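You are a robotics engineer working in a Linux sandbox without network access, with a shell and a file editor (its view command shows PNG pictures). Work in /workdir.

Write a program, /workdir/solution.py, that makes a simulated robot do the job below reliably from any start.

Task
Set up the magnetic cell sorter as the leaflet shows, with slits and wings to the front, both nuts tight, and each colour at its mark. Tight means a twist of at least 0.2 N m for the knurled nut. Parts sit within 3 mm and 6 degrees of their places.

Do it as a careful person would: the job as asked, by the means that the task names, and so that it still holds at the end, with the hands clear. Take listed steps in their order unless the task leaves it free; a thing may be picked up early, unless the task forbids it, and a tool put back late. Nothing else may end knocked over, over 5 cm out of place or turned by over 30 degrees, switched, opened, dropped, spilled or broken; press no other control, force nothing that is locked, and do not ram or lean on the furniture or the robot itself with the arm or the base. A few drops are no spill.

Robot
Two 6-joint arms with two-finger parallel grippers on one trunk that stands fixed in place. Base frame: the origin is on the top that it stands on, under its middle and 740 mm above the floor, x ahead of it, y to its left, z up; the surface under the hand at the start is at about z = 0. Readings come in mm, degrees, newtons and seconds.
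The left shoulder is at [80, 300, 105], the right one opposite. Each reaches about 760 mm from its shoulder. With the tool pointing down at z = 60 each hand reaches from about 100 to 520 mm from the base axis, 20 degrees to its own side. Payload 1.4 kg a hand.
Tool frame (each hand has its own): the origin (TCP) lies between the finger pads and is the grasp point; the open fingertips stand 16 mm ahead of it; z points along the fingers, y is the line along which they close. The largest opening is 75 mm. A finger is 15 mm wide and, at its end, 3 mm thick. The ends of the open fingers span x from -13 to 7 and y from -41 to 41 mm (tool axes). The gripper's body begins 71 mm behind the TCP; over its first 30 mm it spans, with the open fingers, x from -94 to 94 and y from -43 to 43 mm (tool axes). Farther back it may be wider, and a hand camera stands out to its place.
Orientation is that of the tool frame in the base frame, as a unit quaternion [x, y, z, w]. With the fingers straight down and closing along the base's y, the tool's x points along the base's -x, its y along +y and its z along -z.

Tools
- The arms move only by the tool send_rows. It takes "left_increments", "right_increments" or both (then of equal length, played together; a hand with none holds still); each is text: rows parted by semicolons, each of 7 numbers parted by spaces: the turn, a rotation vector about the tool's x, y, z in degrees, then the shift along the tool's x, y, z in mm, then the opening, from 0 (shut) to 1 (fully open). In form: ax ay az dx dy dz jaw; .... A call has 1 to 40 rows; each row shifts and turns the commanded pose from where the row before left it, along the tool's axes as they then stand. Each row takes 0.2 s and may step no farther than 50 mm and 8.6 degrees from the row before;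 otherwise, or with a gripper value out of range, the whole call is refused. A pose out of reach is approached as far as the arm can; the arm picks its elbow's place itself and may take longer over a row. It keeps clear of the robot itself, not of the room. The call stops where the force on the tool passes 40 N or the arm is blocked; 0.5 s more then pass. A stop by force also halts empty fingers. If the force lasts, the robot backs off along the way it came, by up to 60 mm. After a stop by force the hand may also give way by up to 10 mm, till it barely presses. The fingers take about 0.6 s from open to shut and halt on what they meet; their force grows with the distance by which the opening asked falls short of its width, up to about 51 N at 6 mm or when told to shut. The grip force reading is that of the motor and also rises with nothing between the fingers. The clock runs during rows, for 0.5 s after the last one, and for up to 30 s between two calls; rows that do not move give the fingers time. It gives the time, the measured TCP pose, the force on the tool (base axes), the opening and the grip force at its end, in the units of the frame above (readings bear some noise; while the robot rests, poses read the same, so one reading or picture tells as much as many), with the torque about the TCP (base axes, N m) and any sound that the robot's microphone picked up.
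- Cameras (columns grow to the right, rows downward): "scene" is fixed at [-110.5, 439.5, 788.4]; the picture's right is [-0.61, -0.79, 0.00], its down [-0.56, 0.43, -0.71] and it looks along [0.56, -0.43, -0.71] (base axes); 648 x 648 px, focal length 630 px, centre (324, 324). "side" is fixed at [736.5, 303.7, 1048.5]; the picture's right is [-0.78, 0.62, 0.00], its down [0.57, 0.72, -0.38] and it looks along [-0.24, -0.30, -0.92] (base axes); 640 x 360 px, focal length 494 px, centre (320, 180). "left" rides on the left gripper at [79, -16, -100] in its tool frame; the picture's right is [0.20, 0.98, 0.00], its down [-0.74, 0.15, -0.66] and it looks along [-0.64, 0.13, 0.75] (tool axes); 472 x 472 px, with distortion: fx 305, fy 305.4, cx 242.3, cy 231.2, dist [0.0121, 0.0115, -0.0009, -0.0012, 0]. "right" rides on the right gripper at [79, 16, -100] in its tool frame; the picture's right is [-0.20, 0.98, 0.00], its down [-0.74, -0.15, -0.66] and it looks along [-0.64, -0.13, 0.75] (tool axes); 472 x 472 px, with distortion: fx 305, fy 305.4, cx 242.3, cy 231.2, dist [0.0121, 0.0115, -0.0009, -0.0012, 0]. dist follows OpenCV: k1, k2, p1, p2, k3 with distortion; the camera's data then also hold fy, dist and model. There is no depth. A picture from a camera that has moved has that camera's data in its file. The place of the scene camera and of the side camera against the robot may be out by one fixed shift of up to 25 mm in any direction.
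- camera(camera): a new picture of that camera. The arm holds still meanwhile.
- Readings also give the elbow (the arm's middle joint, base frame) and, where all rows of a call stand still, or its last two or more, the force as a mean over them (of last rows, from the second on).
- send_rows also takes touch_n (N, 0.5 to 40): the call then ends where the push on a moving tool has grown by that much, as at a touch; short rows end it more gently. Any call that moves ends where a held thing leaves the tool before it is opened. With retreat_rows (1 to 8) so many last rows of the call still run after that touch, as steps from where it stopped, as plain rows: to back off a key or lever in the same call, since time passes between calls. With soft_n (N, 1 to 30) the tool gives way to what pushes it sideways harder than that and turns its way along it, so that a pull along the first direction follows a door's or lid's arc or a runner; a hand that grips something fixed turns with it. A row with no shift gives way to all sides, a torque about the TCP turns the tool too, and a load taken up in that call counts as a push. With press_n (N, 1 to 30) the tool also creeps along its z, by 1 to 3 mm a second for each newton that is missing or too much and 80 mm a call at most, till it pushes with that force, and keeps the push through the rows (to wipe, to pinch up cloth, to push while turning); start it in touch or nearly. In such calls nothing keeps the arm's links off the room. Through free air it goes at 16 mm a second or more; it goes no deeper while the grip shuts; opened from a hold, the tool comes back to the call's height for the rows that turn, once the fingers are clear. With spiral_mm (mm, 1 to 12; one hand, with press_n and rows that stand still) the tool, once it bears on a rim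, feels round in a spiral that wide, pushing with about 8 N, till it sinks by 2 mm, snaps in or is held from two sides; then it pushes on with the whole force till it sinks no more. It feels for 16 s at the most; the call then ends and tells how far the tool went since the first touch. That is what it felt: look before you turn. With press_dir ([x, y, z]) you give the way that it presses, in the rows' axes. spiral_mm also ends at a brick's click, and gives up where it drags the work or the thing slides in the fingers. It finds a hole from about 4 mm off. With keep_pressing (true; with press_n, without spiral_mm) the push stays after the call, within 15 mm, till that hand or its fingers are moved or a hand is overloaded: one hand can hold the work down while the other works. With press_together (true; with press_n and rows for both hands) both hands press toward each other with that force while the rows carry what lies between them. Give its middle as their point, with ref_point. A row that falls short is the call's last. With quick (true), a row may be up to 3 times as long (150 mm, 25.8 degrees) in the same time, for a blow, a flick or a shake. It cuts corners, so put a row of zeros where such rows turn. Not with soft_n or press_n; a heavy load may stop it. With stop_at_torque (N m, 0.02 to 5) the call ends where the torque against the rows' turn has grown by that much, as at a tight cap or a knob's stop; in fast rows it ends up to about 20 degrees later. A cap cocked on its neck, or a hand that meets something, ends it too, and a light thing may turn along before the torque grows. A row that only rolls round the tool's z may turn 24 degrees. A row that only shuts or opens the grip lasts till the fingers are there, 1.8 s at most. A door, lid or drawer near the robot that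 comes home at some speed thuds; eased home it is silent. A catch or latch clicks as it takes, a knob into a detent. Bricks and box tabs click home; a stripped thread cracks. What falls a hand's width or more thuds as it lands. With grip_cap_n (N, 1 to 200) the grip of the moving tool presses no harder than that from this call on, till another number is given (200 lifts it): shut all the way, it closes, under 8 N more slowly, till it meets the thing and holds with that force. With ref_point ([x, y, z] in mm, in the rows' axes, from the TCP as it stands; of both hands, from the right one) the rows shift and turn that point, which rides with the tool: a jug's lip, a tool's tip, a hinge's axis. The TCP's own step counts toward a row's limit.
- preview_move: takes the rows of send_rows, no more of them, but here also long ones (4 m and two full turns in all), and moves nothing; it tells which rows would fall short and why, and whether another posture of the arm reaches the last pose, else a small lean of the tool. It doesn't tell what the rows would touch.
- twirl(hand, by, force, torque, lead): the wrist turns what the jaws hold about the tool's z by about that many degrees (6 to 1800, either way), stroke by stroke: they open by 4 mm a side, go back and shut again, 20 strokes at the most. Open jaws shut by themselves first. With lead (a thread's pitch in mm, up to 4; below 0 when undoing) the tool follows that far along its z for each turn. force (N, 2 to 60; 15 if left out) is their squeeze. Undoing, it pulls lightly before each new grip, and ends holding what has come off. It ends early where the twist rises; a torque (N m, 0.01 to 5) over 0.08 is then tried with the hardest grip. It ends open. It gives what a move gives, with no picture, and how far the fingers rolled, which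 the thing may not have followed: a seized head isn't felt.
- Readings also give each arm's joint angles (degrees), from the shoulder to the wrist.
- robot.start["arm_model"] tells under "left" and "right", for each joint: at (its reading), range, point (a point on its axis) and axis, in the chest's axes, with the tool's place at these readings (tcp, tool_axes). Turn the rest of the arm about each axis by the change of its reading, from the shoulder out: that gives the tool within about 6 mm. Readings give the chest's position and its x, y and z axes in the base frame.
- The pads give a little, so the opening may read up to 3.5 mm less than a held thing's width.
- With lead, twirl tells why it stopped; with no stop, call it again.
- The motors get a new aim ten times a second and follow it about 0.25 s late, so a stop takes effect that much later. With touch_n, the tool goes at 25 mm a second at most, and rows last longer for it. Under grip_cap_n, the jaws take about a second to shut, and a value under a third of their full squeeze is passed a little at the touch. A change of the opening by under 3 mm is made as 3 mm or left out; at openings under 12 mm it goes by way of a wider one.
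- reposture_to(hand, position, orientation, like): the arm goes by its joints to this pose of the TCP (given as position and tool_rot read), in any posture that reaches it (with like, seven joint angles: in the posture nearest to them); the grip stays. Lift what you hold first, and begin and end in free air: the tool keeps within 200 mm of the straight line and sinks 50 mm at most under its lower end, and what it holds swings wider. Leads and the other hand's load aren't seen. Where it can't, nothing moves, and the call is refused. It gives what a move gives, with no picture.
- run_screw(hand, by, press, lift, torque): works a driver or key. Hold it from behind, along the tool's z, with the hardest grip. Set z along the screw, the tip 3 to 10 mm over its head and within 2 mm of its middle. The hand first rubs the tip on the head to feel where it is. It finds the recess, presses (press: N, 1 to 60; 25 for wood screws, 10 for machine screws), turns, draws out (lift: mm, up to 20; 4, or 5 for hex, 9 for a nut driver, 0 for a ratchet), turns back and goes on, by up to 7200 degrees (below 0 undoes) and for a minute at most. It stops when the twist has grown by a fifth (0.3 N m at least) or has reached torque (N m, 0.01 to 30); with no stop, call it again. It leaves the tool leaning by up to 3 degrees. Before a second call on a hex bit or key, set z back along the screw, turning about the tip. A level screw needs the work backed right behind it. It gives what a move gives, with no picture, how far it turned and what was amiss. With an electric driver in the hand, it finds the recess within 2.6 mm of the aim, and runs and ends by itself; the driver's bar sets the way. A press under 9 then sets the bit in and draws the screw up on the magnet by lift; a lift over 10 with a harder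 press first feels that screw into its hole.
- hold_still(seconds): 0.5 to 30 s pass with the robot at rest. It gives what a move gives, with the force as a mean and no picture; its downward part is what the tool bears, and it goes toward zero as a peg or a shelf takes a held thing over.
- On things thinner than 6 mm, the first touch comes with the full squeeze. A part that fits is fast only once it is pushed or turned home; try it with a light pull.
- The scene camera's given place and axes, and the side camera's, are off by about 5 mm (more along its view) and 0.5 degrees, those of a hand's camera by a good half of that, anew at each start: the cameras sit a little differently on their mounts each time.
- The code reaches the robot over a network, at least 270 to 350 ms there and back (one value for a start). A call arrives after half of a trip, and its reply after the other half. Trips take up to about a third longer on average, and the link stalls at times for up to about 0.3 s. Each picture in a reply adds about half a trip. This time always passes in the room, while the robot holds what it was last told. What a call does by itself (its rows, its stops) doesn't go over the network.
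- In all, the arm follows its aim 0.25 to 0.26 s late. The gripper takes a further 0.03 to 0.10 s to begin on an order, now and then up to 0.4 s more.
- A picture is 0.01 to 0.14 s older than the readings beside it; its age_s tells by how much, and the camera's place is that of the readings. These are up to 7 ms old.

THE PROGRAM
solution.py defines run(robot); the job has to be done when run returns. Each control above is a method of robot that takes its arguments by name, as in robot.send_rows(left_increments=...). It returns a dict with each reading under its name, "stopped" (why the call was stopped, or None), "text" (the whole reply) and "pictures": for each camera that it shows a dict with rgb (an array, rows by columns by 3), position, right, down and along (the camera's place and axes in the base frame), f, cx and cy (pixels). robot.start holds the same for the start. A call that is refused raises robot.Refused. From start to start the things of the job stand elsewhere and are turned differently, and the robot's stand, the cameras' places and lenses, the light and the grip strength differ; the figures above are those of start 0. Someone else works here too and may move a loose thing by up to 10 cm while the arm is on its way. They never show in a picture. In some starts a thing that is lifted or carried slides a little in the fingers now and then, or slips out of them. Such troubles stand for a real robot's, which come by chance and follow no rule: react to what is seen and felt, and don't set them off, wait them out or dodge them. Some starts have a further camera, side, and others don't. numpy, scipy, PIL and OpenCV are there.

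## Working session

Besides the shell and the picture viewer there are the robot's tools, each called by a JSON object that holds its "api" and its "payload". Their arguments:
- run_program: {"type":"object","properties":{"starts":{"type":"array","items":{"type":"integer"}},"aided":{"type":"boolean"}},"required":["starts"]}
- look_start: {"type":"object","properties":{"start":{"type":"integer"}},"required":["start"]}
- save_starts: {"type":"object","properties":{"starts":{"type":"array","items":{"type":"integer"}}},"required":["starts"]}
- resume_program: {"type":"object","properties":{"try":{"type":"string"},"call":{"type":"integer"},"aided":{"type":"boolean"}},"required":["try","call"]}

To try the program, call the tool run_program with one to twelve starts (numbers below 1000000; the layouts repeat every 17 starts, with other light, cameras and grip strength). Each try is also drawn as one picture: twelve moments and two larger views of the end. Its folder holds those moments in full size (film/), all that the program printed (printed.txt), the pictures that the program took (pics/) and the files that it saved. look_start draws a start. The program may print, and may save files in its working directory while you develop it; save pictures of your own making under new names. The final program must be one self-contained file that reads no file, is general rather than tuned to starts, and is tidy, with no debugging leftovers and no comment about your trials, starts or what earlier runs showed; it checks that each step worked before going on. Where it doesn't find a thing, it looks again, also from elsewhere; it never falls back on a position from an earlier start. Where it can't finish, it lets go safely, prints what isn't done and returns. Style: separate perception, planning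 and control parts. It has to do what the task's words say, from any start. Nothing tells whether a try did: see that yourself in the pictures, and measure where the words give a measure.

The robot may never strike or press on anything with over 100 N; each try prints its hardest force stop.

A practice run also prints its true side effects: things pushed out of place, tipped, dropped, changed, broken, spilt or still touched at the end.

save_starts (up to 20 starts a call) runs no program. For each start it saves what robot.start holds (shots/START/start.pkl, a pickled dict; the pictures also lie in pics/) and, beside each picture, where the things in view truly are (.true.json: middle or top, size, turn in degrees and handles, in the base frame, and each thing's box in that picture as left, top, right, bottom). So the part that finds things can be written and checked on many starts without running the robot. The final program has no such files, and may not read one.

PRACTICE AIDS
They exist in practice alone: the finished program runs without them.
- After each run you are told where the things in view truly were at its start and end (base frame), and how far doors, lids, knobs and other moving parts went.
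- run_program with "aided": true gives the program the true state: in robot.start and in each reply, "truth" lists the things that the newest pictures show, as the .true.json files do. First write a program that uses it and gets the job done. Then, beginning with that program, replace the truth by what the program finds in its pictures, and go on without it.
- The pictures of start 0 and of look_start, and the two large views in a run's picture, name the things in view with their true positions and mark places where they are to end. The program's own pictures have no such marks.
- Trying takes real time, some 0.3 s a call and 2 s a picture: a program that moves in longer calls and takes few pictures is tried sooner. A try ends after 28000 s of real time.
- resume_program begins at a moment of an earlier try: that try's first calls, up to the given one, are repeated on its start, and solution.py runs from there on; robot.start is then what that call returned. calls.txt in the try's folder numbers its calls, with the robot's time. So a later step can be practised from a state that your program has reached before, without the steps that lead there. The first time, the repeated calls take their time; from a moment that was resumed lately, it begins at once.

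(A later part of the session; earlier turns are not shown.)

View /tmp/o.png

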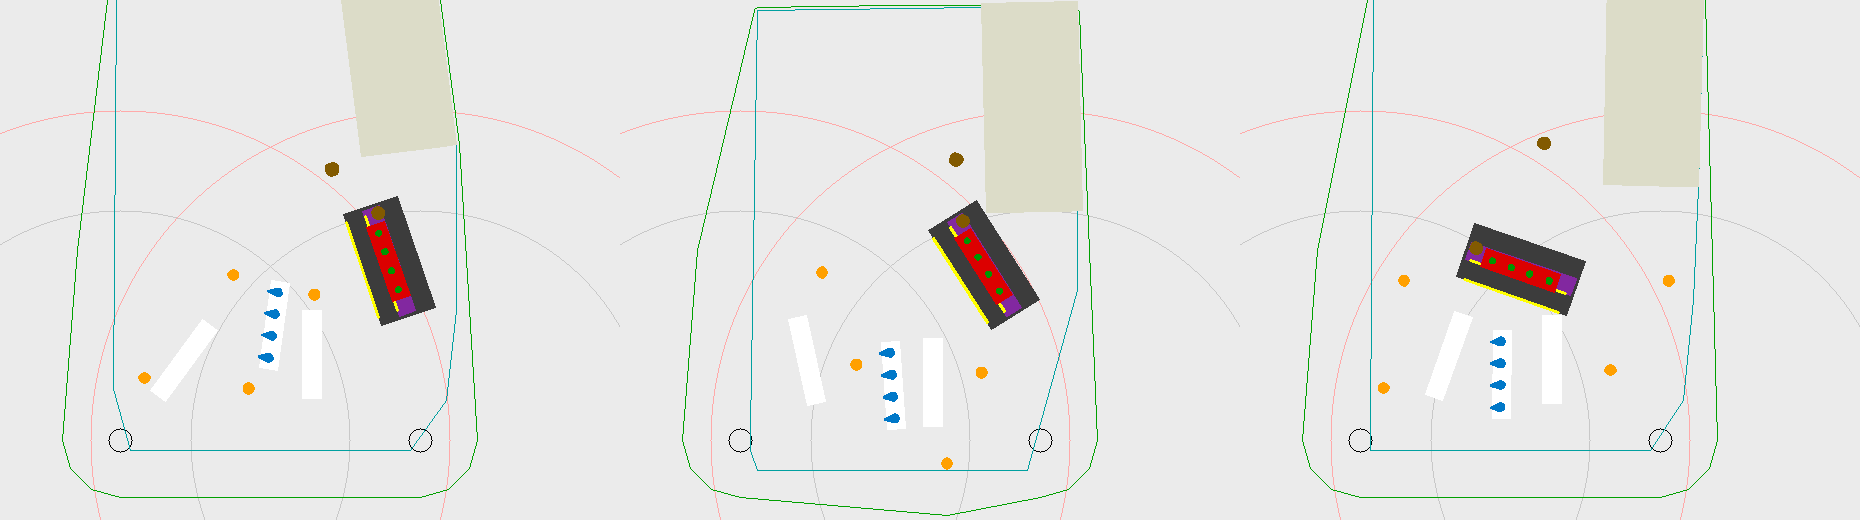

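```bash
cd /workdir; wc -l src/*.py; cat src/h_grips.py
```

```text
   220 src/a_kin.py
   166 src/b_shape.py
   165 src/c_parts.py
   114 src/d_picture.py
   536 src/e_world.py
   393 src/f_find.py
   178 src/g_room.py
   251 src/h_grips.py
   127 src/i_rake.py
   277 src/j_stand.py
    62 src/k_vantage.py
   173 src/m_drive.py
   180 src/n_move.py
   332 src/o_handle.py
   287 src/p_job.py
  3461 total


# ------------------------------------------------------------ planning: grips

class Handling(NamedTuple):
    """How a kind of part is held and fitted."""
    width: float        # between the fingers
    force: float        # squeeze, N
    mass: float         # kg
    heights: tuple      # of the grip points on its upright axis
    depth: float        # how far it goes down once it has met its seat's mouth
    across: float       # how well it must be aimed, in mm and degrees
    turn: float
    push: float = 1.0   # how far below its seat it is aimed, to feel that it is borne


HANDLING = {
    "rack": Handling(38.0, 200.0, 0.05, (24.0, 31.0), FRAME_TOP - BASE_TOP, 0.8, 0.7),
    "bar": Handling(36.0, 200.0, 0.28, (16.0,), POST_TOP - POST_SHOULDER, 0.6, 0.45),
    "nut": Handling(26.0, 200.0, 0.05, (10.0,), POST_TOP - NUT_START, 0.6, 1.0),
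    "tube": Handling(12.0, 20.0, 0.0, (58.0,), RACK_TOP - TUBE_SEAT, 0.6, 1.0),
    "column": Handling(16.0, 20.0, 0.0, (68.0,), COLUMN_NECK, 0.8, 1.2),
    "strainer": Handling(22.0, 14.0, 0.0, (19.0,), STRAINER_NECK, 0.7, 1.2, 7.0),
}
SPARE = 15.0        # how much wider than a part the fingers open to take it
FINGER_END = np.array([(5.8, 0, 15.3), (-7.5, 0, 15.3)])
HAND_ENDS = np.array([(86, 0, -108, 26), (-87, 0, -62, 8), (-45, 0, -62, 8)], float)
TILTS = np.array([-42, -36, -28, -20, -10, 0, 8, 15, 20, 25, 30, 35, 40, 44, 47.0])


def seat_on_stand(kind, index=0):
    """Where a part belongs, in the stand's frame."""
    x, top = slot_x(index), POST_SHOULDER + BAR_TOP
    return pose(p={"rack": (0, SEAT_Y, BASE_TOP), "tube": (x, SEAT_Y, BASE_TOP + TUBE_SEAT),
                   "bar": (0, POST_Y - BAR_HOLE_Y, POST_SHOULDER), "nut": ((2 * index - 1) * POST_X, POST_Y, NUT_START),
                   "column": (x, SEAT_Y, top - COLUMN_NECK),
                   "strainer": (x, SEAT_Y, top - COLUMN_NECK + COLUMN_TOP - STRAINER_NECK)}[kind])


def rise_for(kind):
    """How high over its seat a part is brought before it goes straight down."""
    return HANDLING[kind].depth + 12.0


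def lift_for(thing):
    """How far a part must go straight up to be free."""
    holder = thing.parent
    if holder is None:
        return 30.0
    mouth = apply(holder.pose(), holder.shape.corners)[:, 2].max()
    return float(np.clip(mouth - thing.pose()[2, 3] + 10.0, 30.0, HANDLING[thing.kind].depth + 25.0))


def symmetries(kind):
    """Turns of a part about its upright axis that leave it as it is."""
    return pose(axis_rot(2, np.arange(0, 360, {"rack": 180, "bar": 360, "column": 360}.get(kind, 15))))


def backed(T, distance):
    """Tool poses drawn back from a grip, upward and along the fingers."""
    return shifted(T, distance * unit(UP - T[..., :3, 2]))


class Grips(NamedTuple):
    """Ways to hold a part: tool poses in its frame, each with a cost."""
    poses: np.ndarray
    cost: np.ndarray

    def cheapest(self, extra, count):
        cost = self.cost + extra
        keep = np.argsort(cost)[:min(count, np.isfinite(cost).sum())]
        return Grips(self.poses[keep], cost[keep]), keep


def grips_for(thing, T, along=(0, -20, 20, -40, 40, -53, 53, -66, 66), tilts=TILTS):
    """The grips with level jaws for a part that rests at a pose; long parts are held at these distances `along`."""
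    handling = HANDLING[thing.kind]
    axis = T[:3, 2] if thing.small else T[:3, 0]
    points = [(x, 0, h) for x in ((0,) if thing.small else along) for h in handling.heights]
    if abs(axis[2]) > 0.7:
        headings = yaw_of(T) + (np.arange(0, 360, COLUMN_FACET) if thing.kind == "column" else np.zeros(1))
    else:
        headings = np.degrees(np.arctan2(axis[1], axis[0])) + np.array([0.0, 180.0])
    point, heading, tilt = (a.ravel() for a in np.meshgrid(np.arange(len(points)), headings, tilts))
    local, R = np.array(points, float)[point], tool_rot(heading, tilt)
    tools = pose(R, apply(T, local) - 5.0 * R[:, :, 2])
    lowest = carry(tools, FINGER_END)[..., 2].min(1)
    tools = shifted(tools, -R[:, :, 2] * (np.maximum(T[2, 3] * (axis[2] > 0.7) + 2.5 - lowest, 0) / -R[:, 2, 2])[:, None])
    cost = ((tilt - 15.0) / 40.0) ** 2 + (local[:, 0] / 25.0) ** 2 * (2 * handling.mass + 0.05)
    tools = inv(T) @ tools
    clear = (thing.shape.distance(carry(tools, HAND_ENDS[:, :3])) > HAND_ENDS[:, 3]).all(1)
    return Grips(tools[clear], (cost + 0.05 * np.abs(local[:, 2] - handling.heights[0]))[clear])


def rate(arm, kind, T, grips, rise, room=None, taking=False, turning=True, grace=0.0):
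    """For each grip, the least cost over a part's symmetries at poses T, and which symmetry gives it."""
    handling = HANDLING[kind]
    turned = symmetries(kind)[:None if turning else 1] @ grips.poses[:, None]
    upward = np.einsum("...i,gsij->...gsj", T[..., 2, :3], turned[..., :3, 1:3])
    level = np.nonzero((np.abs(upward[..., 0]) < 0.2) & (upward[..., 1] < 0.0))
    tools = T[level[:-2]] @ turned[level[-2:]]
    between = [] if room is None else [backed(tools, Planner.HOVER) if taking else shifted(tools, (0, 0, rise / 2))]
    q, slack = arm.kin.inverse(inv(arm.foot) @ np.stack([tools, *between, shifted(tools, (0, 0, rise))]))
    slack = slack.min(0) - 20.0 * np.abs(tools[:, 2, 1]) - 14.0 * handling.mass + grace
    fit = slack > 3.5
    cost = (np.where(fit, 4.0 / np.maximum(slack - 2.0, 1e-3), np.inf) + ((q[0, :, 4] - 90) / 60) ** 2 + (q[0, :, 5] / 130) ** 2
            + (np.maximum(48.0 - q[0, :, 2], 0.0) / 12.0) ** 2 + arm.shyness(tools))
    if room is not None and fit.any():
        opening = handling.width + (SPARE if taking else 9.0)
        gap = room.clearance(arm.hand, q[:, fit], opening, floor=6.0, alone=True).min(0) + grace
        cost[fit] += np.where(gap > 1.9, 8.0 / np.maximum(gap, 1.0), np.inf)
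    costs = np.full(upward.shape[:-1], np.inf)
    costs[level] = cost
    if kind == "nut" and T[..., 2, 3].min() > POST_SHOULDER:
        costs = maximum_filter1d(costs, 3, mode="wrap")     # on its post, a nut must be free to turn some way
    return costs.min(-1), costs.argmin(-1)


class Move(NamedTuple):
    """One pick and put: the hand, the tool's pose in the part's frame, and where the part goes, on which support."""
    cost: float
    hand: str
    grip: np.ndarray
    goal: np.ndarray
    final: bool
    support: Thing = None


class Planner:
    """Chooses hand and grip to take a part to its seat, by way of the table if one grip does not do.

    `reserved` are (shape, pose) pairs where nothing may be laid down; `later` is the room when the seat is due.
    """

    HOVER, LIFT, DETOUR = 55.0, 30.0, 1.0

    def __init__(self, world, thing, without=(), reserved=(), later=None):
        self.world, self.thing, self.kind = world, thing, thing.kind
        self.now = Room(world, [thing, *without])
        self.table = Room(world, [thing, *without], reserved) if reserved else self.now
        self.later, self.turns = later or self.table, symmetries(thing.kind)

    def takes(self, T, lift, room):
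        """For each hand the grips that can take the part from T, and the symmetries that go with them."""
        grips, found = grips_for(self.thing, T), {}
        for hand, arm in self.world.arms.items():
            cost, turn = rate(arm, self.kind, T, grips, lift, room, True)
            some, keep = grips.cheapest(cost, len(cost))
            if len(keep):
                found[hand] = some, self.turns[turn[keep]]
        return found

    @cached_property
    def first_takes(self):
        return self.takes(self.thing.pose(), lift_for(self.thing), self.now)

    def direct(self, takes, goal, final):
        moves = []
        for hand, (grips, turns) in takes.items():
            rise, room = (rise_for(self.kind), self.later) if final else (self.LIFT, self.table)
            put, turn = rate(self.world.arms[hand], self.kind, goal, grips, rise, room)
            cost = grips.cost + (2.0 if final else 1.0) * put
            k = cost.argmin()
            moves.append(Move(cost[k], hand, turns[k] @ grips.poses[k], goal @ self.turns[turn[k]] @ inv(turns[k]), final))
        return min((m for m in moves if np.isfinite(m.cost)), key=lambda m: m.cost, default=None)

    def postures(self):
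        """How the part can rest on the table, each with the turns that make a difference."""
        found, T = [], self.thing.pose()
        if self.kind not in ("tube", "column"):
            found.append((np.eye(4), np.arange(0, {"bar": 360, "rack": 180}.get(self.kind, 1), 20)))
        if self.thing.small and T[2, 2] < 0.7:
            lying = shifted(T, -self.thing.middle() * (1, 1, 0)) if abs(T[2, 2]) < 0.3 else self.thing.shape.tipped(90.0)
            found.append((lying, np.arange(0, 360, 30)))
        return found

    def free_places(self, posture, yaws):
        """Poses of the part on the bare table, well clear of everything else, each with a cost for crowding."""
        spots = np.mgrid[80:620:30, -620:620:30, 0:1].reshape(3, -1).T
        reach = np.min([np.abs(planar(spots) - arm.root()) for arm in self.world.arms.values()], 0)
        spots = spots[(self.world.inland(spots) > 0) & (reach < 600.0)]
        places = (pose(axis_rot(2, yaws)[:, None], spots) @ posture).reshape(-1, 4, 4)
        points = carry(places, self.thing.shape.skin(20.0)) * (1, 1, 0)
        free = np.flatnonzero((self.world.inland(points).min(1) > 0) & (self.table.gaps(points) > 13.0))
        free = np.random.default_rng(0).permutation(free)[:450]
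        return places[free], 40.0 / self.table.gaps(points[free], levels=slice(None))

    def detour(self, goal):
        """The first move of the cheapest way to the seat over places on the table; its cost is for the whole way.

        The room round a place is only checked once a way leads over it.
        """
        postures = self.postures()
        if not postures:
            return None
        places, crowded = (np.concatenate(some) for some in zip(*(self.free_places(*p) for p in postures)))
        grips = Grips(*(np.concatenate(some) for some in zip(*(grips_for(self.thing, T) for T, _ in postures))))

        def costs(T, rise, room=None, taking=False):
            return np.concatenate([rate(arm, self.kind, T, grips, rise, room, taking)[0] + grips.cost / 2
                                   for arm in self.world.arms.values()], -1)

        end = 2.0 * costs(goal, rise_for(self.kind), self.later)
        if not len(places) or not np.isfinite(end).any():
            return None
        first = np.min([(rate(self.world.arms[hand], self.kind, places, Grips(some.poses[:60], None), self.LIFT)[0]
                         + some.cost[:60]).min(-1) for hand, (some, _) in self.first_takes.items()], 0)
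        take = np.concatenate([costs(some, self.LIFT) for some in np.array_split(places, len(places) // 100 + 1)]) + 1.5
        put, checked, moves = take.copy(), set(), {}
        for _ in range(45):
            to_go, onward = end, np.full(len(end), -1)
            for _ in range(3):
                value = (take + to_go).min(1) + crowded + self.DETOUR
                via = put + value[:, None]
                onward = np.where(via.min(0) < to_go, via.argmin(0), onward)
                to_go = np.minimum(to_go, via.min(0))
            way = [(first + 1.5 * ~np.isin(np.arange(len(places)), list(moves)) + value).argmin()]
            if not np.isfinite(first[way[0]] + value[way[0]]):
                return None
            while len(way) < 4 and onward[(take[way[-1]] + to_go).argmin()] >= 0:
                way.append(onward[(take[way[-1]] + to_go).argmin()])
            if way[0] not in moves:
                moves[way[0]] = self.direct(self.first_takes, places[way[0]], False)
                first[way[0]] = moves[way[0]].cost if moves[way[0]] else np.inf
            elif checked.issuperset(way):
                return moves[way[0]]._replace(cost=first[way[0]] + value[way[0]])
            for k in set(way) - checked if moves[way[0]] else ():
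                take[k], put[k] = costs(places[k], self.LIFT, self.later, True), costs(places[k], self.LIFT, self.table)
                checked.add(k)
        return None

    def by_holder(self, goal):
        """A move to a free slot of the part's holder from which it can go to its seat; its cost is for both."""
        holder, moves = self.world.column_holder if self.kind == "column" else self.world.tube_holder, []
        taken = [t.local[0, 3] for t in self.world.known() if t.parent is holder]
        for slot in [holder_slot(self.kind, i) for i in range(4 if holder.known else 0)]:
            if all(abs(x - slot[0, 3]) > 10.0 for x in taken):
                first = self.direct(self.first_takes, holder.pose() @ slot, True)
                second = first and self.direct(self.takes(first.goal, rise_for(self.kind), self.now), goal, True)
                if second:
                    moves.append(Move(first.cost / 2 + second.cost + self.DETOUR, first.hand, first.grip, slot, False, holder))
        return min(moves, key=lambda m: m.cost, default=None)

    def best(self, goal):
        """The next move toward the seat, or None."""
        move = self.direct(self.first_takes, goal, True)
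        if self.first_takes and (move is None or move.cost > 13.0):
            first = (self.kind in HOLDER_FLOOR and self.by_holder(goal)) or self.detour(goal)
            if first is not None and (move is None or first.cost < move.cost):
                return first
        return move
```

```bash
cd /workdir; cat src/i_rake.py; cat /tmp/a.py
```

```text
# --------------------------------------- planning: sliding things on the table

def towed(place, turn, point, step, gyration):
    """Where a thing slides to when a point of it, about which it can swivel, is moved by a short step."""
    lever = point * turn
    after = turn * np.exp(1j * np.imag(np.conj(lever) * step) / (gyration ** 2 + np.abs(point) ** 2))
    return place + lever + step - point * after, after


class Pull(NamedTuple):
    """A pull along the table: the tool's poses, and the poses of the part that they bring along."""
    cost: float
    hand: str
    gripped: bool
    tools: np.ndarray
    track: np.ndarray


class Raker:
    """Plans to draw a part nearer that lies too far off to be lifted: by its end, or with a fingertip on its top."""

    TIP = np.array([(x, y, 15.3) for x in (5.8, -7.5) for y in (-3.0, 3.0)])
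    STANCES = np.array(list(product(np.arange(-45, 46, 7.5), (36, 42, 47, 52, 56, 59, 62, 64, 66, 68, 70),
                                    np.arange(-105, 106, 15))), float)
    STEP, STEPS, HOVER, OVERHANG = 20.0, 10, 22.0, 7.0

    def __init__(self, world, thing, room=None):
        self.world, self.thing, self.room = world, thing, room or Room(world, [thing])
        self.T = thing.pose()
        self.skin = apply(self.T, thing.shape.skin(10.0))
        self.top, self.middle = self.skin[:, 2].max(), planar(apply(self.T, thing.shape.ball()[0]))

    def reach(self, hand, tools):
        """The joint angles for poses of the tool, and whether the arm can stretch that far."""
        arm = self.world.arms[hand]
        q = arm.kin.inverse(inv(arm.foot) @ tools)[0]
        return q, arm.kin.room(q + arm.kin.STRETCH) > 1.5

    def gap(self, hand, tools, width):
        """The free room round the arm at poses of the tool; negative where they are out of reach."""
        q, fit = self.reach(hand, tools)
        gap = np.full(fit.shape, -1.0)
        if fit.any():
            gap[fit] = self.room.clearance(hand, q[fit], width, floor=7.0, alone=True)
        return gap

    def touches(self, hand, spot):
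        """(cost, tool pose, point of contact) for the shut fingers laid over the part's far edge, or as near that as they get."""
        arm = self.world.arms[hand]
        outward = np.exp(1j * np.angle(spot - arm.root()))
        swerve, tilt, roll = self.STANCES[::1 if self.thing.small else 4].T
        R = tool_rot(np.angle(outward, deg=True) + swerve, tilt) @ axis_rot(2, roll)
        corners = carry(pose(R), self.TIP)
        weight = np.exp(corners[..., 2:].min(1, keepdims=True) - corners[..., 2:])
        tip = (weight * corners).sum(1) / weight.sum(1)
        ahead = outward * np.exp(1j * np.radians(swerve))[:, None]
        along = np.arange(0.0, 250.0, 2.0)
        inside = self.thing.shape.distance(apply(inv(self.T), spatial(spot + along * ahead, 0.7 * self.top))) < 1.0
        edge = (along * inside).max(1)
        along = edge[:, None] + np.arange(self.OVERHANG, -(12.0 if self.thing.small else 24.0), -4.0)
        tools = pose(R[:, None], spatial(spot + along * ahead, self.top) - tip[:, None])
        q, reach = self.reach(hand, tools)
        stance, step = np.nonzero(reach)
        cost = (np.minimum(step, 4) * (2.0 if self.thing.small else 1.0) + 0.04 * tilt[stance] + ((q[reach, 4] - 90.0) / 25.0) ** 2
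                + 0.06 * np.maximum(42.0 - q[reach, 2], 0.0) + np.abs(np.sin(np.radians(2 * roll[stance]))) + arm.shyness(tools[reach]))
        tools, contacts, found = tools[reach], (spot + np.minimum(along, edge[:, None]) * ahead)[reach], []
        for some in np.array_split(np.argsort(cost), len(cost) // 300 + 1):
            if len(found) < 20 and len(some):
                gap = np.minimum(self.gap(hand, tools[some], 0.0), self.gap(hand, shifted(tools[some], self.HOVER * UP), 0.0))
                found += [(cost[k] + 25.0 / free, tools[k], contacts[k]) for k, free in zip(some, gap) if free > 4.0]
        return found

    def grips(self, hand):
        """(cost, tool pose, None) for grips on a long part."""
        reach = self.thing.shape.corners[:, 0].max() - 12.0
        grips = grips_for(self.thing, self.T, reach * np.array([-1, -0.8, 0.8, 1]))
        cost, turn = rate(self.world.arms[hand], self.thing.kind, self.T, grips, 5.0, self.room, True)
        tools = self.T @ symmetries(self.thing.kind)[turn] @ grips.poses
        return [(0.3 * cost[k], tools[k], None) for k in np.flatnonzero(np.isfinite(cost))]

    def worth(self, poses):
        """How hard it is to grip the part at each of these poses."""
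        grips, middle = grips_for(self.thing, self.T), planar(carry(poses, self.thing.shape.ball()[0][None])[:, 0])
        return np.min([np.minimum((rate(arm, self.thing.kind, poses, grips, Planner.LIFT)[0] + grips.cost).min(-1), 14.0)
                       + 0.06 * np.maximum(np.abs(middle - arm.root()) - 590.0, 0) for arm in self.world.arms.values()], 0)

    def pull(self, hand, cost, tool, contact, swerve):
        back = self.world.arms[hand].root() - planar(tool[:3, 3]) if contact is None else -planar(tool[:3, 2])
        way = self.STEP * np.exp(1j * (np.angle(back) + np.radians(swerve)))
        tools = pose(tool[:3, :3], tool[:3, 3] + spatial(way * np.arange(self.STEPS)))
        states, shape = [(self.middle, 1.0 + 0j)], self.thing.shape
        point = 0.0 if contact is None or self.thing.small else contact - self.middle
        for _ in tools[1:]:
            states.append(towed(*states[-1], point, way, 0.6 * shape.ball()[1]))
        moves = lying_at(*np.array(states).T) @ pose(p=-spatial(self.middle))
        swept = self.room.gaps(carry(moves, self.skin * (1, 1, 0)))
        gap = np.minimum.accumulate(self.gap(hand, tools, 0.0 if contact is not None else HANDLING[self.thing.kind].width + SPARE))
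        count = int(np.cumprod((gap > 3.0) & (swept >= min(swept[0], 8.0))).sum())
        if count < 3:
            return None
        costs = self.worth(moves[2:count] @ self.T) + 0.15 * np.arange(2, count) + 15.0 / gap[2:count]
        count = costs.argmin() + 3
        return Pull(cost + costs.min() + (swerve / 15.0) ** 2, hand, contact is None, tools[:count], moves[:count] @ self.T)

    def holds(self):
        """(hand, cost, tool pose, point of contact) for the best few ways to get hold of the part."""
        half = 0.0 if self.thing.small else self.thing.shape.corners[:, 0].max() - 14.0
        spots = self.middle + planar(self.T[:3, 0]) * np.unique(half * np.linspace(-1, 1, 5))
        found = []
        for hand in HANDS:
            for some in [self.touches(hand, spot) for spot in spots] + ([] if self.thing.small else [self.grips(hand)]):
                found += [(hand, *hold) for hold in sorted(some, key=lambda hold: hold[0])[:(12 if self.thing.small else 4):3]]
        return found

    def frees(self, pull):
        """Whether the part can be taken after a pull, or has at least come in from afar."""
        T, arms = pull.track[-1], self.world.arms.values()
        return (min(abs(self.middle - arm.root()) for arm in arms) > 600.0
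                or any(np.isfinite(rate(arm, self.thing.kind, T, grips_for(self.thing, T), Planner.LIFT, self.room, True)[0]).any()
                       for arm in arms))

    def best(self):
        """The best pull, or None."""
        pulls = [self.pull(*hold, swerve) for hold in self.holds() for swerve in (0.0, -18.0, 18.0)]
        return next(filter(self.frees, sorted(filter(None, pulls), key=lambda pull: pull.cost)), None)
exec(open('/workdir/dev/rp.py').read())
ims=[]
for run,n in (('024_start31',514),('024_start32',570),('024_start27',663)):
    k,J=state(run,n);w=J.world;nut=[t for t in w.nuts if not t.seated][0];T=nut.pose()
    slot=J.open_slots()[0];sup,seat=J.seat(slot);goal=sup.pose()@seat
    p=Planner(w,nut);P(run,k,T[:3,3],T[:3,2],'takes',{h:(len(g.cost),g.cost.min().round(1)) for h,(g,_) in p.first_takes.items()},'r',[abs(planar(T[:3,3])-a.root()).round() for a in w.arms.values()])
    for h,(g,turn) in p.first_takes.items():
        tools=T@turn@g.poses;P('  tilts',[round(_tilt(t)) for t in tools],'in nut',[round(np.degrees(np.arccos(-x[2,2]))) for x in g.poses])
    if p.first_takes: P('  detour',p.detour(goal), [len(p.free_places(*x)[0]) for x in p.postures()])
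    r=Raker(w,nut);H=r.holds();pulls=[r.pull(*h,s) for h in H for s in (0,-18,18)];P('  holds',len(H),'pulls',[(round(x.cost,1),len(x.tools),r.frees(x)) for x in pulls if x][:8])
    ims.append(plan_img(w))
cv2.imwrite('/tmp/o.png',np.hstack(ims))
```

```bash
cd /workdir; cat src/p_job.py
```

```text
# ------------------------------------------------------------------ the job

SUPPORTS = {"tube": "rack", "column": "bar", "strainer": "column"}


class Job:
    """Takes the leaflet's steps in their order; each action is chosen afresh from what is known of the table."""

    MOST_STEPS, MOST_TROUBLES, MOST_ASIDES = 200, 10, 4

    def __init__(self, robot):
        self.world = World(robot.start)
        self.drive = Driver(robot, self.world)
        self.mover = Mover(self.drive)
        self.scout = Scout(self.mover)
        self.handler = Handler(self.scout)
        self.tightener = Tightener(self.handler)
        self.setbacks = Trouble, robot.Refused, ArithmeticError, AttributeError, LookupError, TypeError, ValueError, cv2.error
        self.filled, self.tight, self.refused, self.asides, self.put_off = {}, set(), set(), Counter(), Counter()
        self.fitness, self.arranged_for, self.surveyed, self.checked = None, None, False, False

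    # -- what is done, and what is next

    def open_slots(self):
        """The (kind, index) of the seats that are not done; of one kind, those farthest from the arms come first."""
        def distance(slot):
            place = planar(apply(self.world.stand.pose(), seat_on_stand(*slot)[:3, 3]))
            return min(abs(place - arm.root()) for arm in self.world.arms.values())

        slots = [(kind, i) for kind in ORDER for i in range(SEATS[kind])]
        slots = [s for s in slots if not self.occupant(s) or (s[0] == "nut" and self.occupant(s) not in self.tight)]
        return sorted(slots, key=lambda s: (ORDER.index(s[0]), self.put_off[s], -distance(s) if self.world.stand.known else 0))

    def occupant(self, slot):
        thing = self.filled.get(slot)
        return thing if thing is not None and thing.seated else None

    def seat(self, slot):
        """The support of a slot, and the seat's pose on it."""
        kind, index = slot
        if kind not in SUPPORTS:
            return self.world.stand, seat_on_stand(*slot)
        below = SUPPORTS[kind], index if kind == "strainer" else 0
        return self.filled[below], inv(seat_on_stand(*below)) @ seat_on_stand(*slot)

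    def suits(self, thing, slot):
        return thing.kind == slot[0] and not thing.seated and thing.colour in (None, self.world.stand.shape.order[slot[1]])

    def loose(self):
        return [t for t in self.world.known() if t.kind in ORDER and t.parent is None]

    def note_seated(self, thing, slot):
        self.filled = {s: t for s, t in self.filled.items() if t is not thing}
        self.filled[slot], thing.seated, thing.misses = thing, True, 0
        self.tight.discard(thing)
        self.put_off.clear()

    # -- making room

    def rake(self, thing):
        pull = Raker(self.world, thing).best()
        if pull:
            print(f"Drawing the {thing.name} nearer.")
            self.handler.rake(thing, pull)
            self.find(thing)
            start, end, now = (planar(T[:3, 3]) for T in (pull.track[0], pull.track[-1], thing.pose()))
            if abs(now - start) < 0.3 * abs(end - start):
                self.handler.blame()
        return pull is not None

    def set_aside(self, part, reserved, stand_at):
        """Move a loose part out of the reserved places, to where it can be taken when its turn comes."""
        world = self.world
        self.asides[part] += 1
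        if self.asides[part] > self.MOST_ASIDES:
            return False
        gone = [t for t in self.loose() if ORDER.index(t.kind) < ORDER.index(part.kind)]
        later = Room(world, [part, world.stand, *gone], built(world, stand_at, part.kind))
        index = world.stand.shape.order.index(part.colour) if part.colour else 0
        planner = Planner(world, part, reserved=reserved, later=later)
        move = planner.first_takes and planner.detour(stand_at @ seat_on_stand(part.kind, index))
        if not move:
            return not planner.first_takes and self.rake(part)
        print(f"Setting the {part.name} aside.")
        self.handler.pick(move.hand, part, move.grip)
        self.handler.lay(move.hand, part, move.goal)
        return True

    def arrange(self):
        """One action toward having all parts within reach and the stand where all its seats are; False if none is needed."""
        world = self.world
        for part in self.loose():
            if not Planner(world, part, [world.stand, *self.loose()]).first_takes and self.rake(part):
                return True
        self.fitness = self.fitness or Fitness(world)
        shift = StandPlanner(world, self.fitness).best()
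        reserved = [(world.stand.shape, T) for tow in shift.tows for T in tow.track]
        if any(self.set_aside(part, reserved, shift.goal) for part in shift.in_the_way):
            return True
        if not shift.tows or not Room(world, [world.stand]).lets_pass(world.stand.shape, shift.tows[0].track):
            return False
        print("Moving the stand.")
        self.handler.tow(shift.tows[0])
        self.find(world.stand)
        return True

    def unblock(self, thing, goal):
        """Move what keeps a part from being taken to its seat, or draw the part nearer."""
        world = self.world
        if thing.parent is None and not Planner(world, thing).first_takes and self.rake(thing):
            return True
        ends = np.array([thing.middle(), goal[:3, 3]])
        near = sorted((t for t in self.loose() if t is not thing), key=lambda t: t.shape.distance(apply(inv(t.pose()), ends)).min())
        for count in range(1, min(len(near), 4) + 1):
            planner = Planner(world, thing, near[:count])
            if planner.best(goal) or (thing.parent is None and not planner.first_takes and Raker(world, thing, planner.now).best()):
                zone = Shape()
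                zone.drum(0, 0, 0, 1.0, 110.0)
                reserved = [(zone, pose(p=point * (1, 1, 0))) for point in (*ends, near[count - 1].middle())]
                return any(self.set_aside(part, reserved, world.stand.pose()) for part in near[count - 1::-1])
        return False

    # -- fitting parts

    def fetch(self, slot):
        """Take a part for a slot; where one grip does not do, lay it down to be taken again."""
        support, seat = self.seat(slot)
        goal, parts = support.pose() @ seat, [t for t in self.world.known() if self.suits(t, slot)]
        moves = [(Planner(self.world, part).best(goal), part) for part in parts]
        move, part = min(((m, p) for m, p in moves if m), key=lambda r: r[0].cost, default=(None, None))
        if move is None:
            if not any(self.unblock(part, goal) for part in parts):
                self.put_off[slot] += 1
                raise Trouble(f"no {slot[0]} can be brought to its seat")
            return
        print(f"Taking the {part.name}." if move.final else f"Laying the {part.name} down for another grip.")
        self.handler.pick(move.hand, part, move.grip)
        if not move.final:
            self.handler.put_down(move.hand, part, move.support, move.goal)

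    def deliver(self, hand, thing, slot):
        """Put the held part into its seat or, where that cannot be done from this grip, back."""
        support, seat = self.seat(slot)
        cost, turn = rate(self.world.arms[hand], thing.kind, support.pose() @ seat, Grips(inv(thing.local)[None], np.zeros(1)),
                          rise_for(thing.kind), Room(self.world), grace=3.0)
        if not self.suits(thing, slot) or not np.isfinite(cost[0]) or thing in self.refused:
            self.refused.discard(thing)
            print(f"Putting the {thing.name} back.")
            return self.stow(hand)
        if thing.kind == "nut":
            view = self.tightener.start(hand, thing, seat)
        else:
            view = self.handler.insert(hand, thing, support, seat, symmetries(thing.kind)[turn[0]], HANDLING[thing.kind].depth)
        if view is None:
            self.refused.add(thing)
            raise Trouble(f"the {thing.name} does not go into its seat")
        self.note_seated(thing, slot)
        if not self.scout.confirm(thing, view):
            raise Missed(thing)

    def check(self):
        """Look the sorter over from several sides; what does not show in its seat is marked to be looked for."""
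        views = list(self.scout.round_about(apply(self.world.stand.pose(), (0.0, 0.0, 110.0)), 240.0, 3, 100.0))
        for thing in self.filled.values():
            verdicts = [view.verdict.get(thing) for view in views]
            thing.misses = 3 if verdicts.count(False) > verdicts.count(True) else 0
        self.checked = True

    # -- when things go wrong

    def find(self, thing, near=None, guesses=()):
        if not self.scout.locate(thing, near, guesses):
            thing.misses = -3
            print(f"The {thing.name} does not show.")

    def let_go_of(self, hand, thing):
        """A part has slipped out: it may have fallen back to where it came from, or into its seat."""
        near, slots = thing.middle() * (1, 1, 0) + 15.0 * UP, [s for s in self.open_slots()[:1] if self.suits(thing, s)]
        seats = [self.seat(slot) for slot in slots]
        thing.parent = thing.local = None
        self.handler.unload(hand)
        self.free(hand)
        self.find(thing, near, [thing.origin, *seats])
        if seats and thing.parent is seats[0][0]:
            self.note_seated(thing, slots[0])

    def free(self, hand):
        """Take a hand back into free air, with its fingers open unless they hold a part."""
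        arm = self.world.arms[hand]
        if self.world.held_by(hand):
            up = [T for T in (shifted(arm.pose(), z * UP) for z in (50.0, 25.0)) if arm.kin.room(self.drive.joints(hand, T)) > 1.0]
            self.drive.line(hand, up[:1] or [arm.pose()])
            return
        self.handler.unload(hand)
        if self.drive.opening[hand] == 0.0:
            self.drive.jaws(hand, arm.width + 14.0)
        self.mover.withdraw(hand)

    def recover(self, trouble):
        print(f"Trouble: {trouble}.")
        self.handler.blame()
        for hand in HANDS:
            if self.mover.emptied(hand):
                self.let_go_of(hand, self.world.held_by(hand))
                return
        hand = self.mover.busy
        if hand:
            self.mover.wait(other_than(hand), self.world.arms[hand].true_joints()[None])
            self.free(hand)
        suspect = trouble.thing if isinstance(trouble, Missed) else self.handler.touched
        if suspect is not None and not suspect.held:
            self.find(suspect)

    # -- the whole

    def step(self):
        """Do the next thing that the job needs; False when nothing is left."""
        world = self.world
        if not self.surveyed:
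            self.surveyed = bool(self.scout.survey())
            return True
        for thing in world.things:
            if (thing.misses >= 2 + thing.seated and not thing.held) or (not thing.known and thing.misses >= 0):
                self.find(thing)
        slots = self.open_slots()
        if not slots:
            done = self.checked
            if not done:
                self.check()
            return not done
        if not world.stand.known:
            raise Trouble("the stand does not show")
        self.checked, slot = False, slots[0]
        holding = [hand for hand in HANDS if world.held_by(hand)]
        if holding:
            self.deliver(holding[0], world.held_by(holding[0]), slot)
        elif self.occupant(slot):
            print("Tightening the nut.")
            self.tightener.tighten(self.occupant(slot), seat_on_stand(*slot))
            self.tight.add(self.occupant(slot))
        elif not any(t.seated for t in world.things) and not self.is_arranged():
            self.arranged_for = None if self.arrange() else world.stand.pose()
        else:
            self.fetch(slot)
        return True

    def is_arranged(self):
        return self.arranged_for is not None and np.abs(untwist(inv(self.arranged_for) @ self.world.stand.pose())).max() < 8.0

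    def work(self):
        troubles, trouble, left = 0, None, None
        for _ in range(self.MOST_STEPS):
            try:
                if trouble is not None:
                    self.recover(trouble)
                trouble = None
                if not self.step():
                    return
            except self.setbacks as error:
                trouble, count = error, len(self.open_slots())
                troubles, left = troubles + 1 if count == left else 1, count
                if troubles > self.MOST_TROUBLES:
                    print(f"Giving up: {error}.")
                    return

    def stow(self, hand):
        thing = self.world.held_by(hand)
        if thing is not None:
            self.handler.put_down(hand, thing, *thing.origin)

    def finish(self):
        """Put down what is held, take both hands clear, and tell what is not done."""
        for hand, action in product(HANDS, (self.stow, self.mover.rest)):
            try:
                action(hand)
            except self.setbacks as error:
                print(f"Trouble: {error}.")
        left = [f"{kind} {index + 1}" for kind, index in self.open_slots()]
        print("Not done: " + ", ".join(left) + "." if left else "The sorter is set up.")


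def run(robot):
    job = Job(robot)
    job.work()
    job.finish()
```

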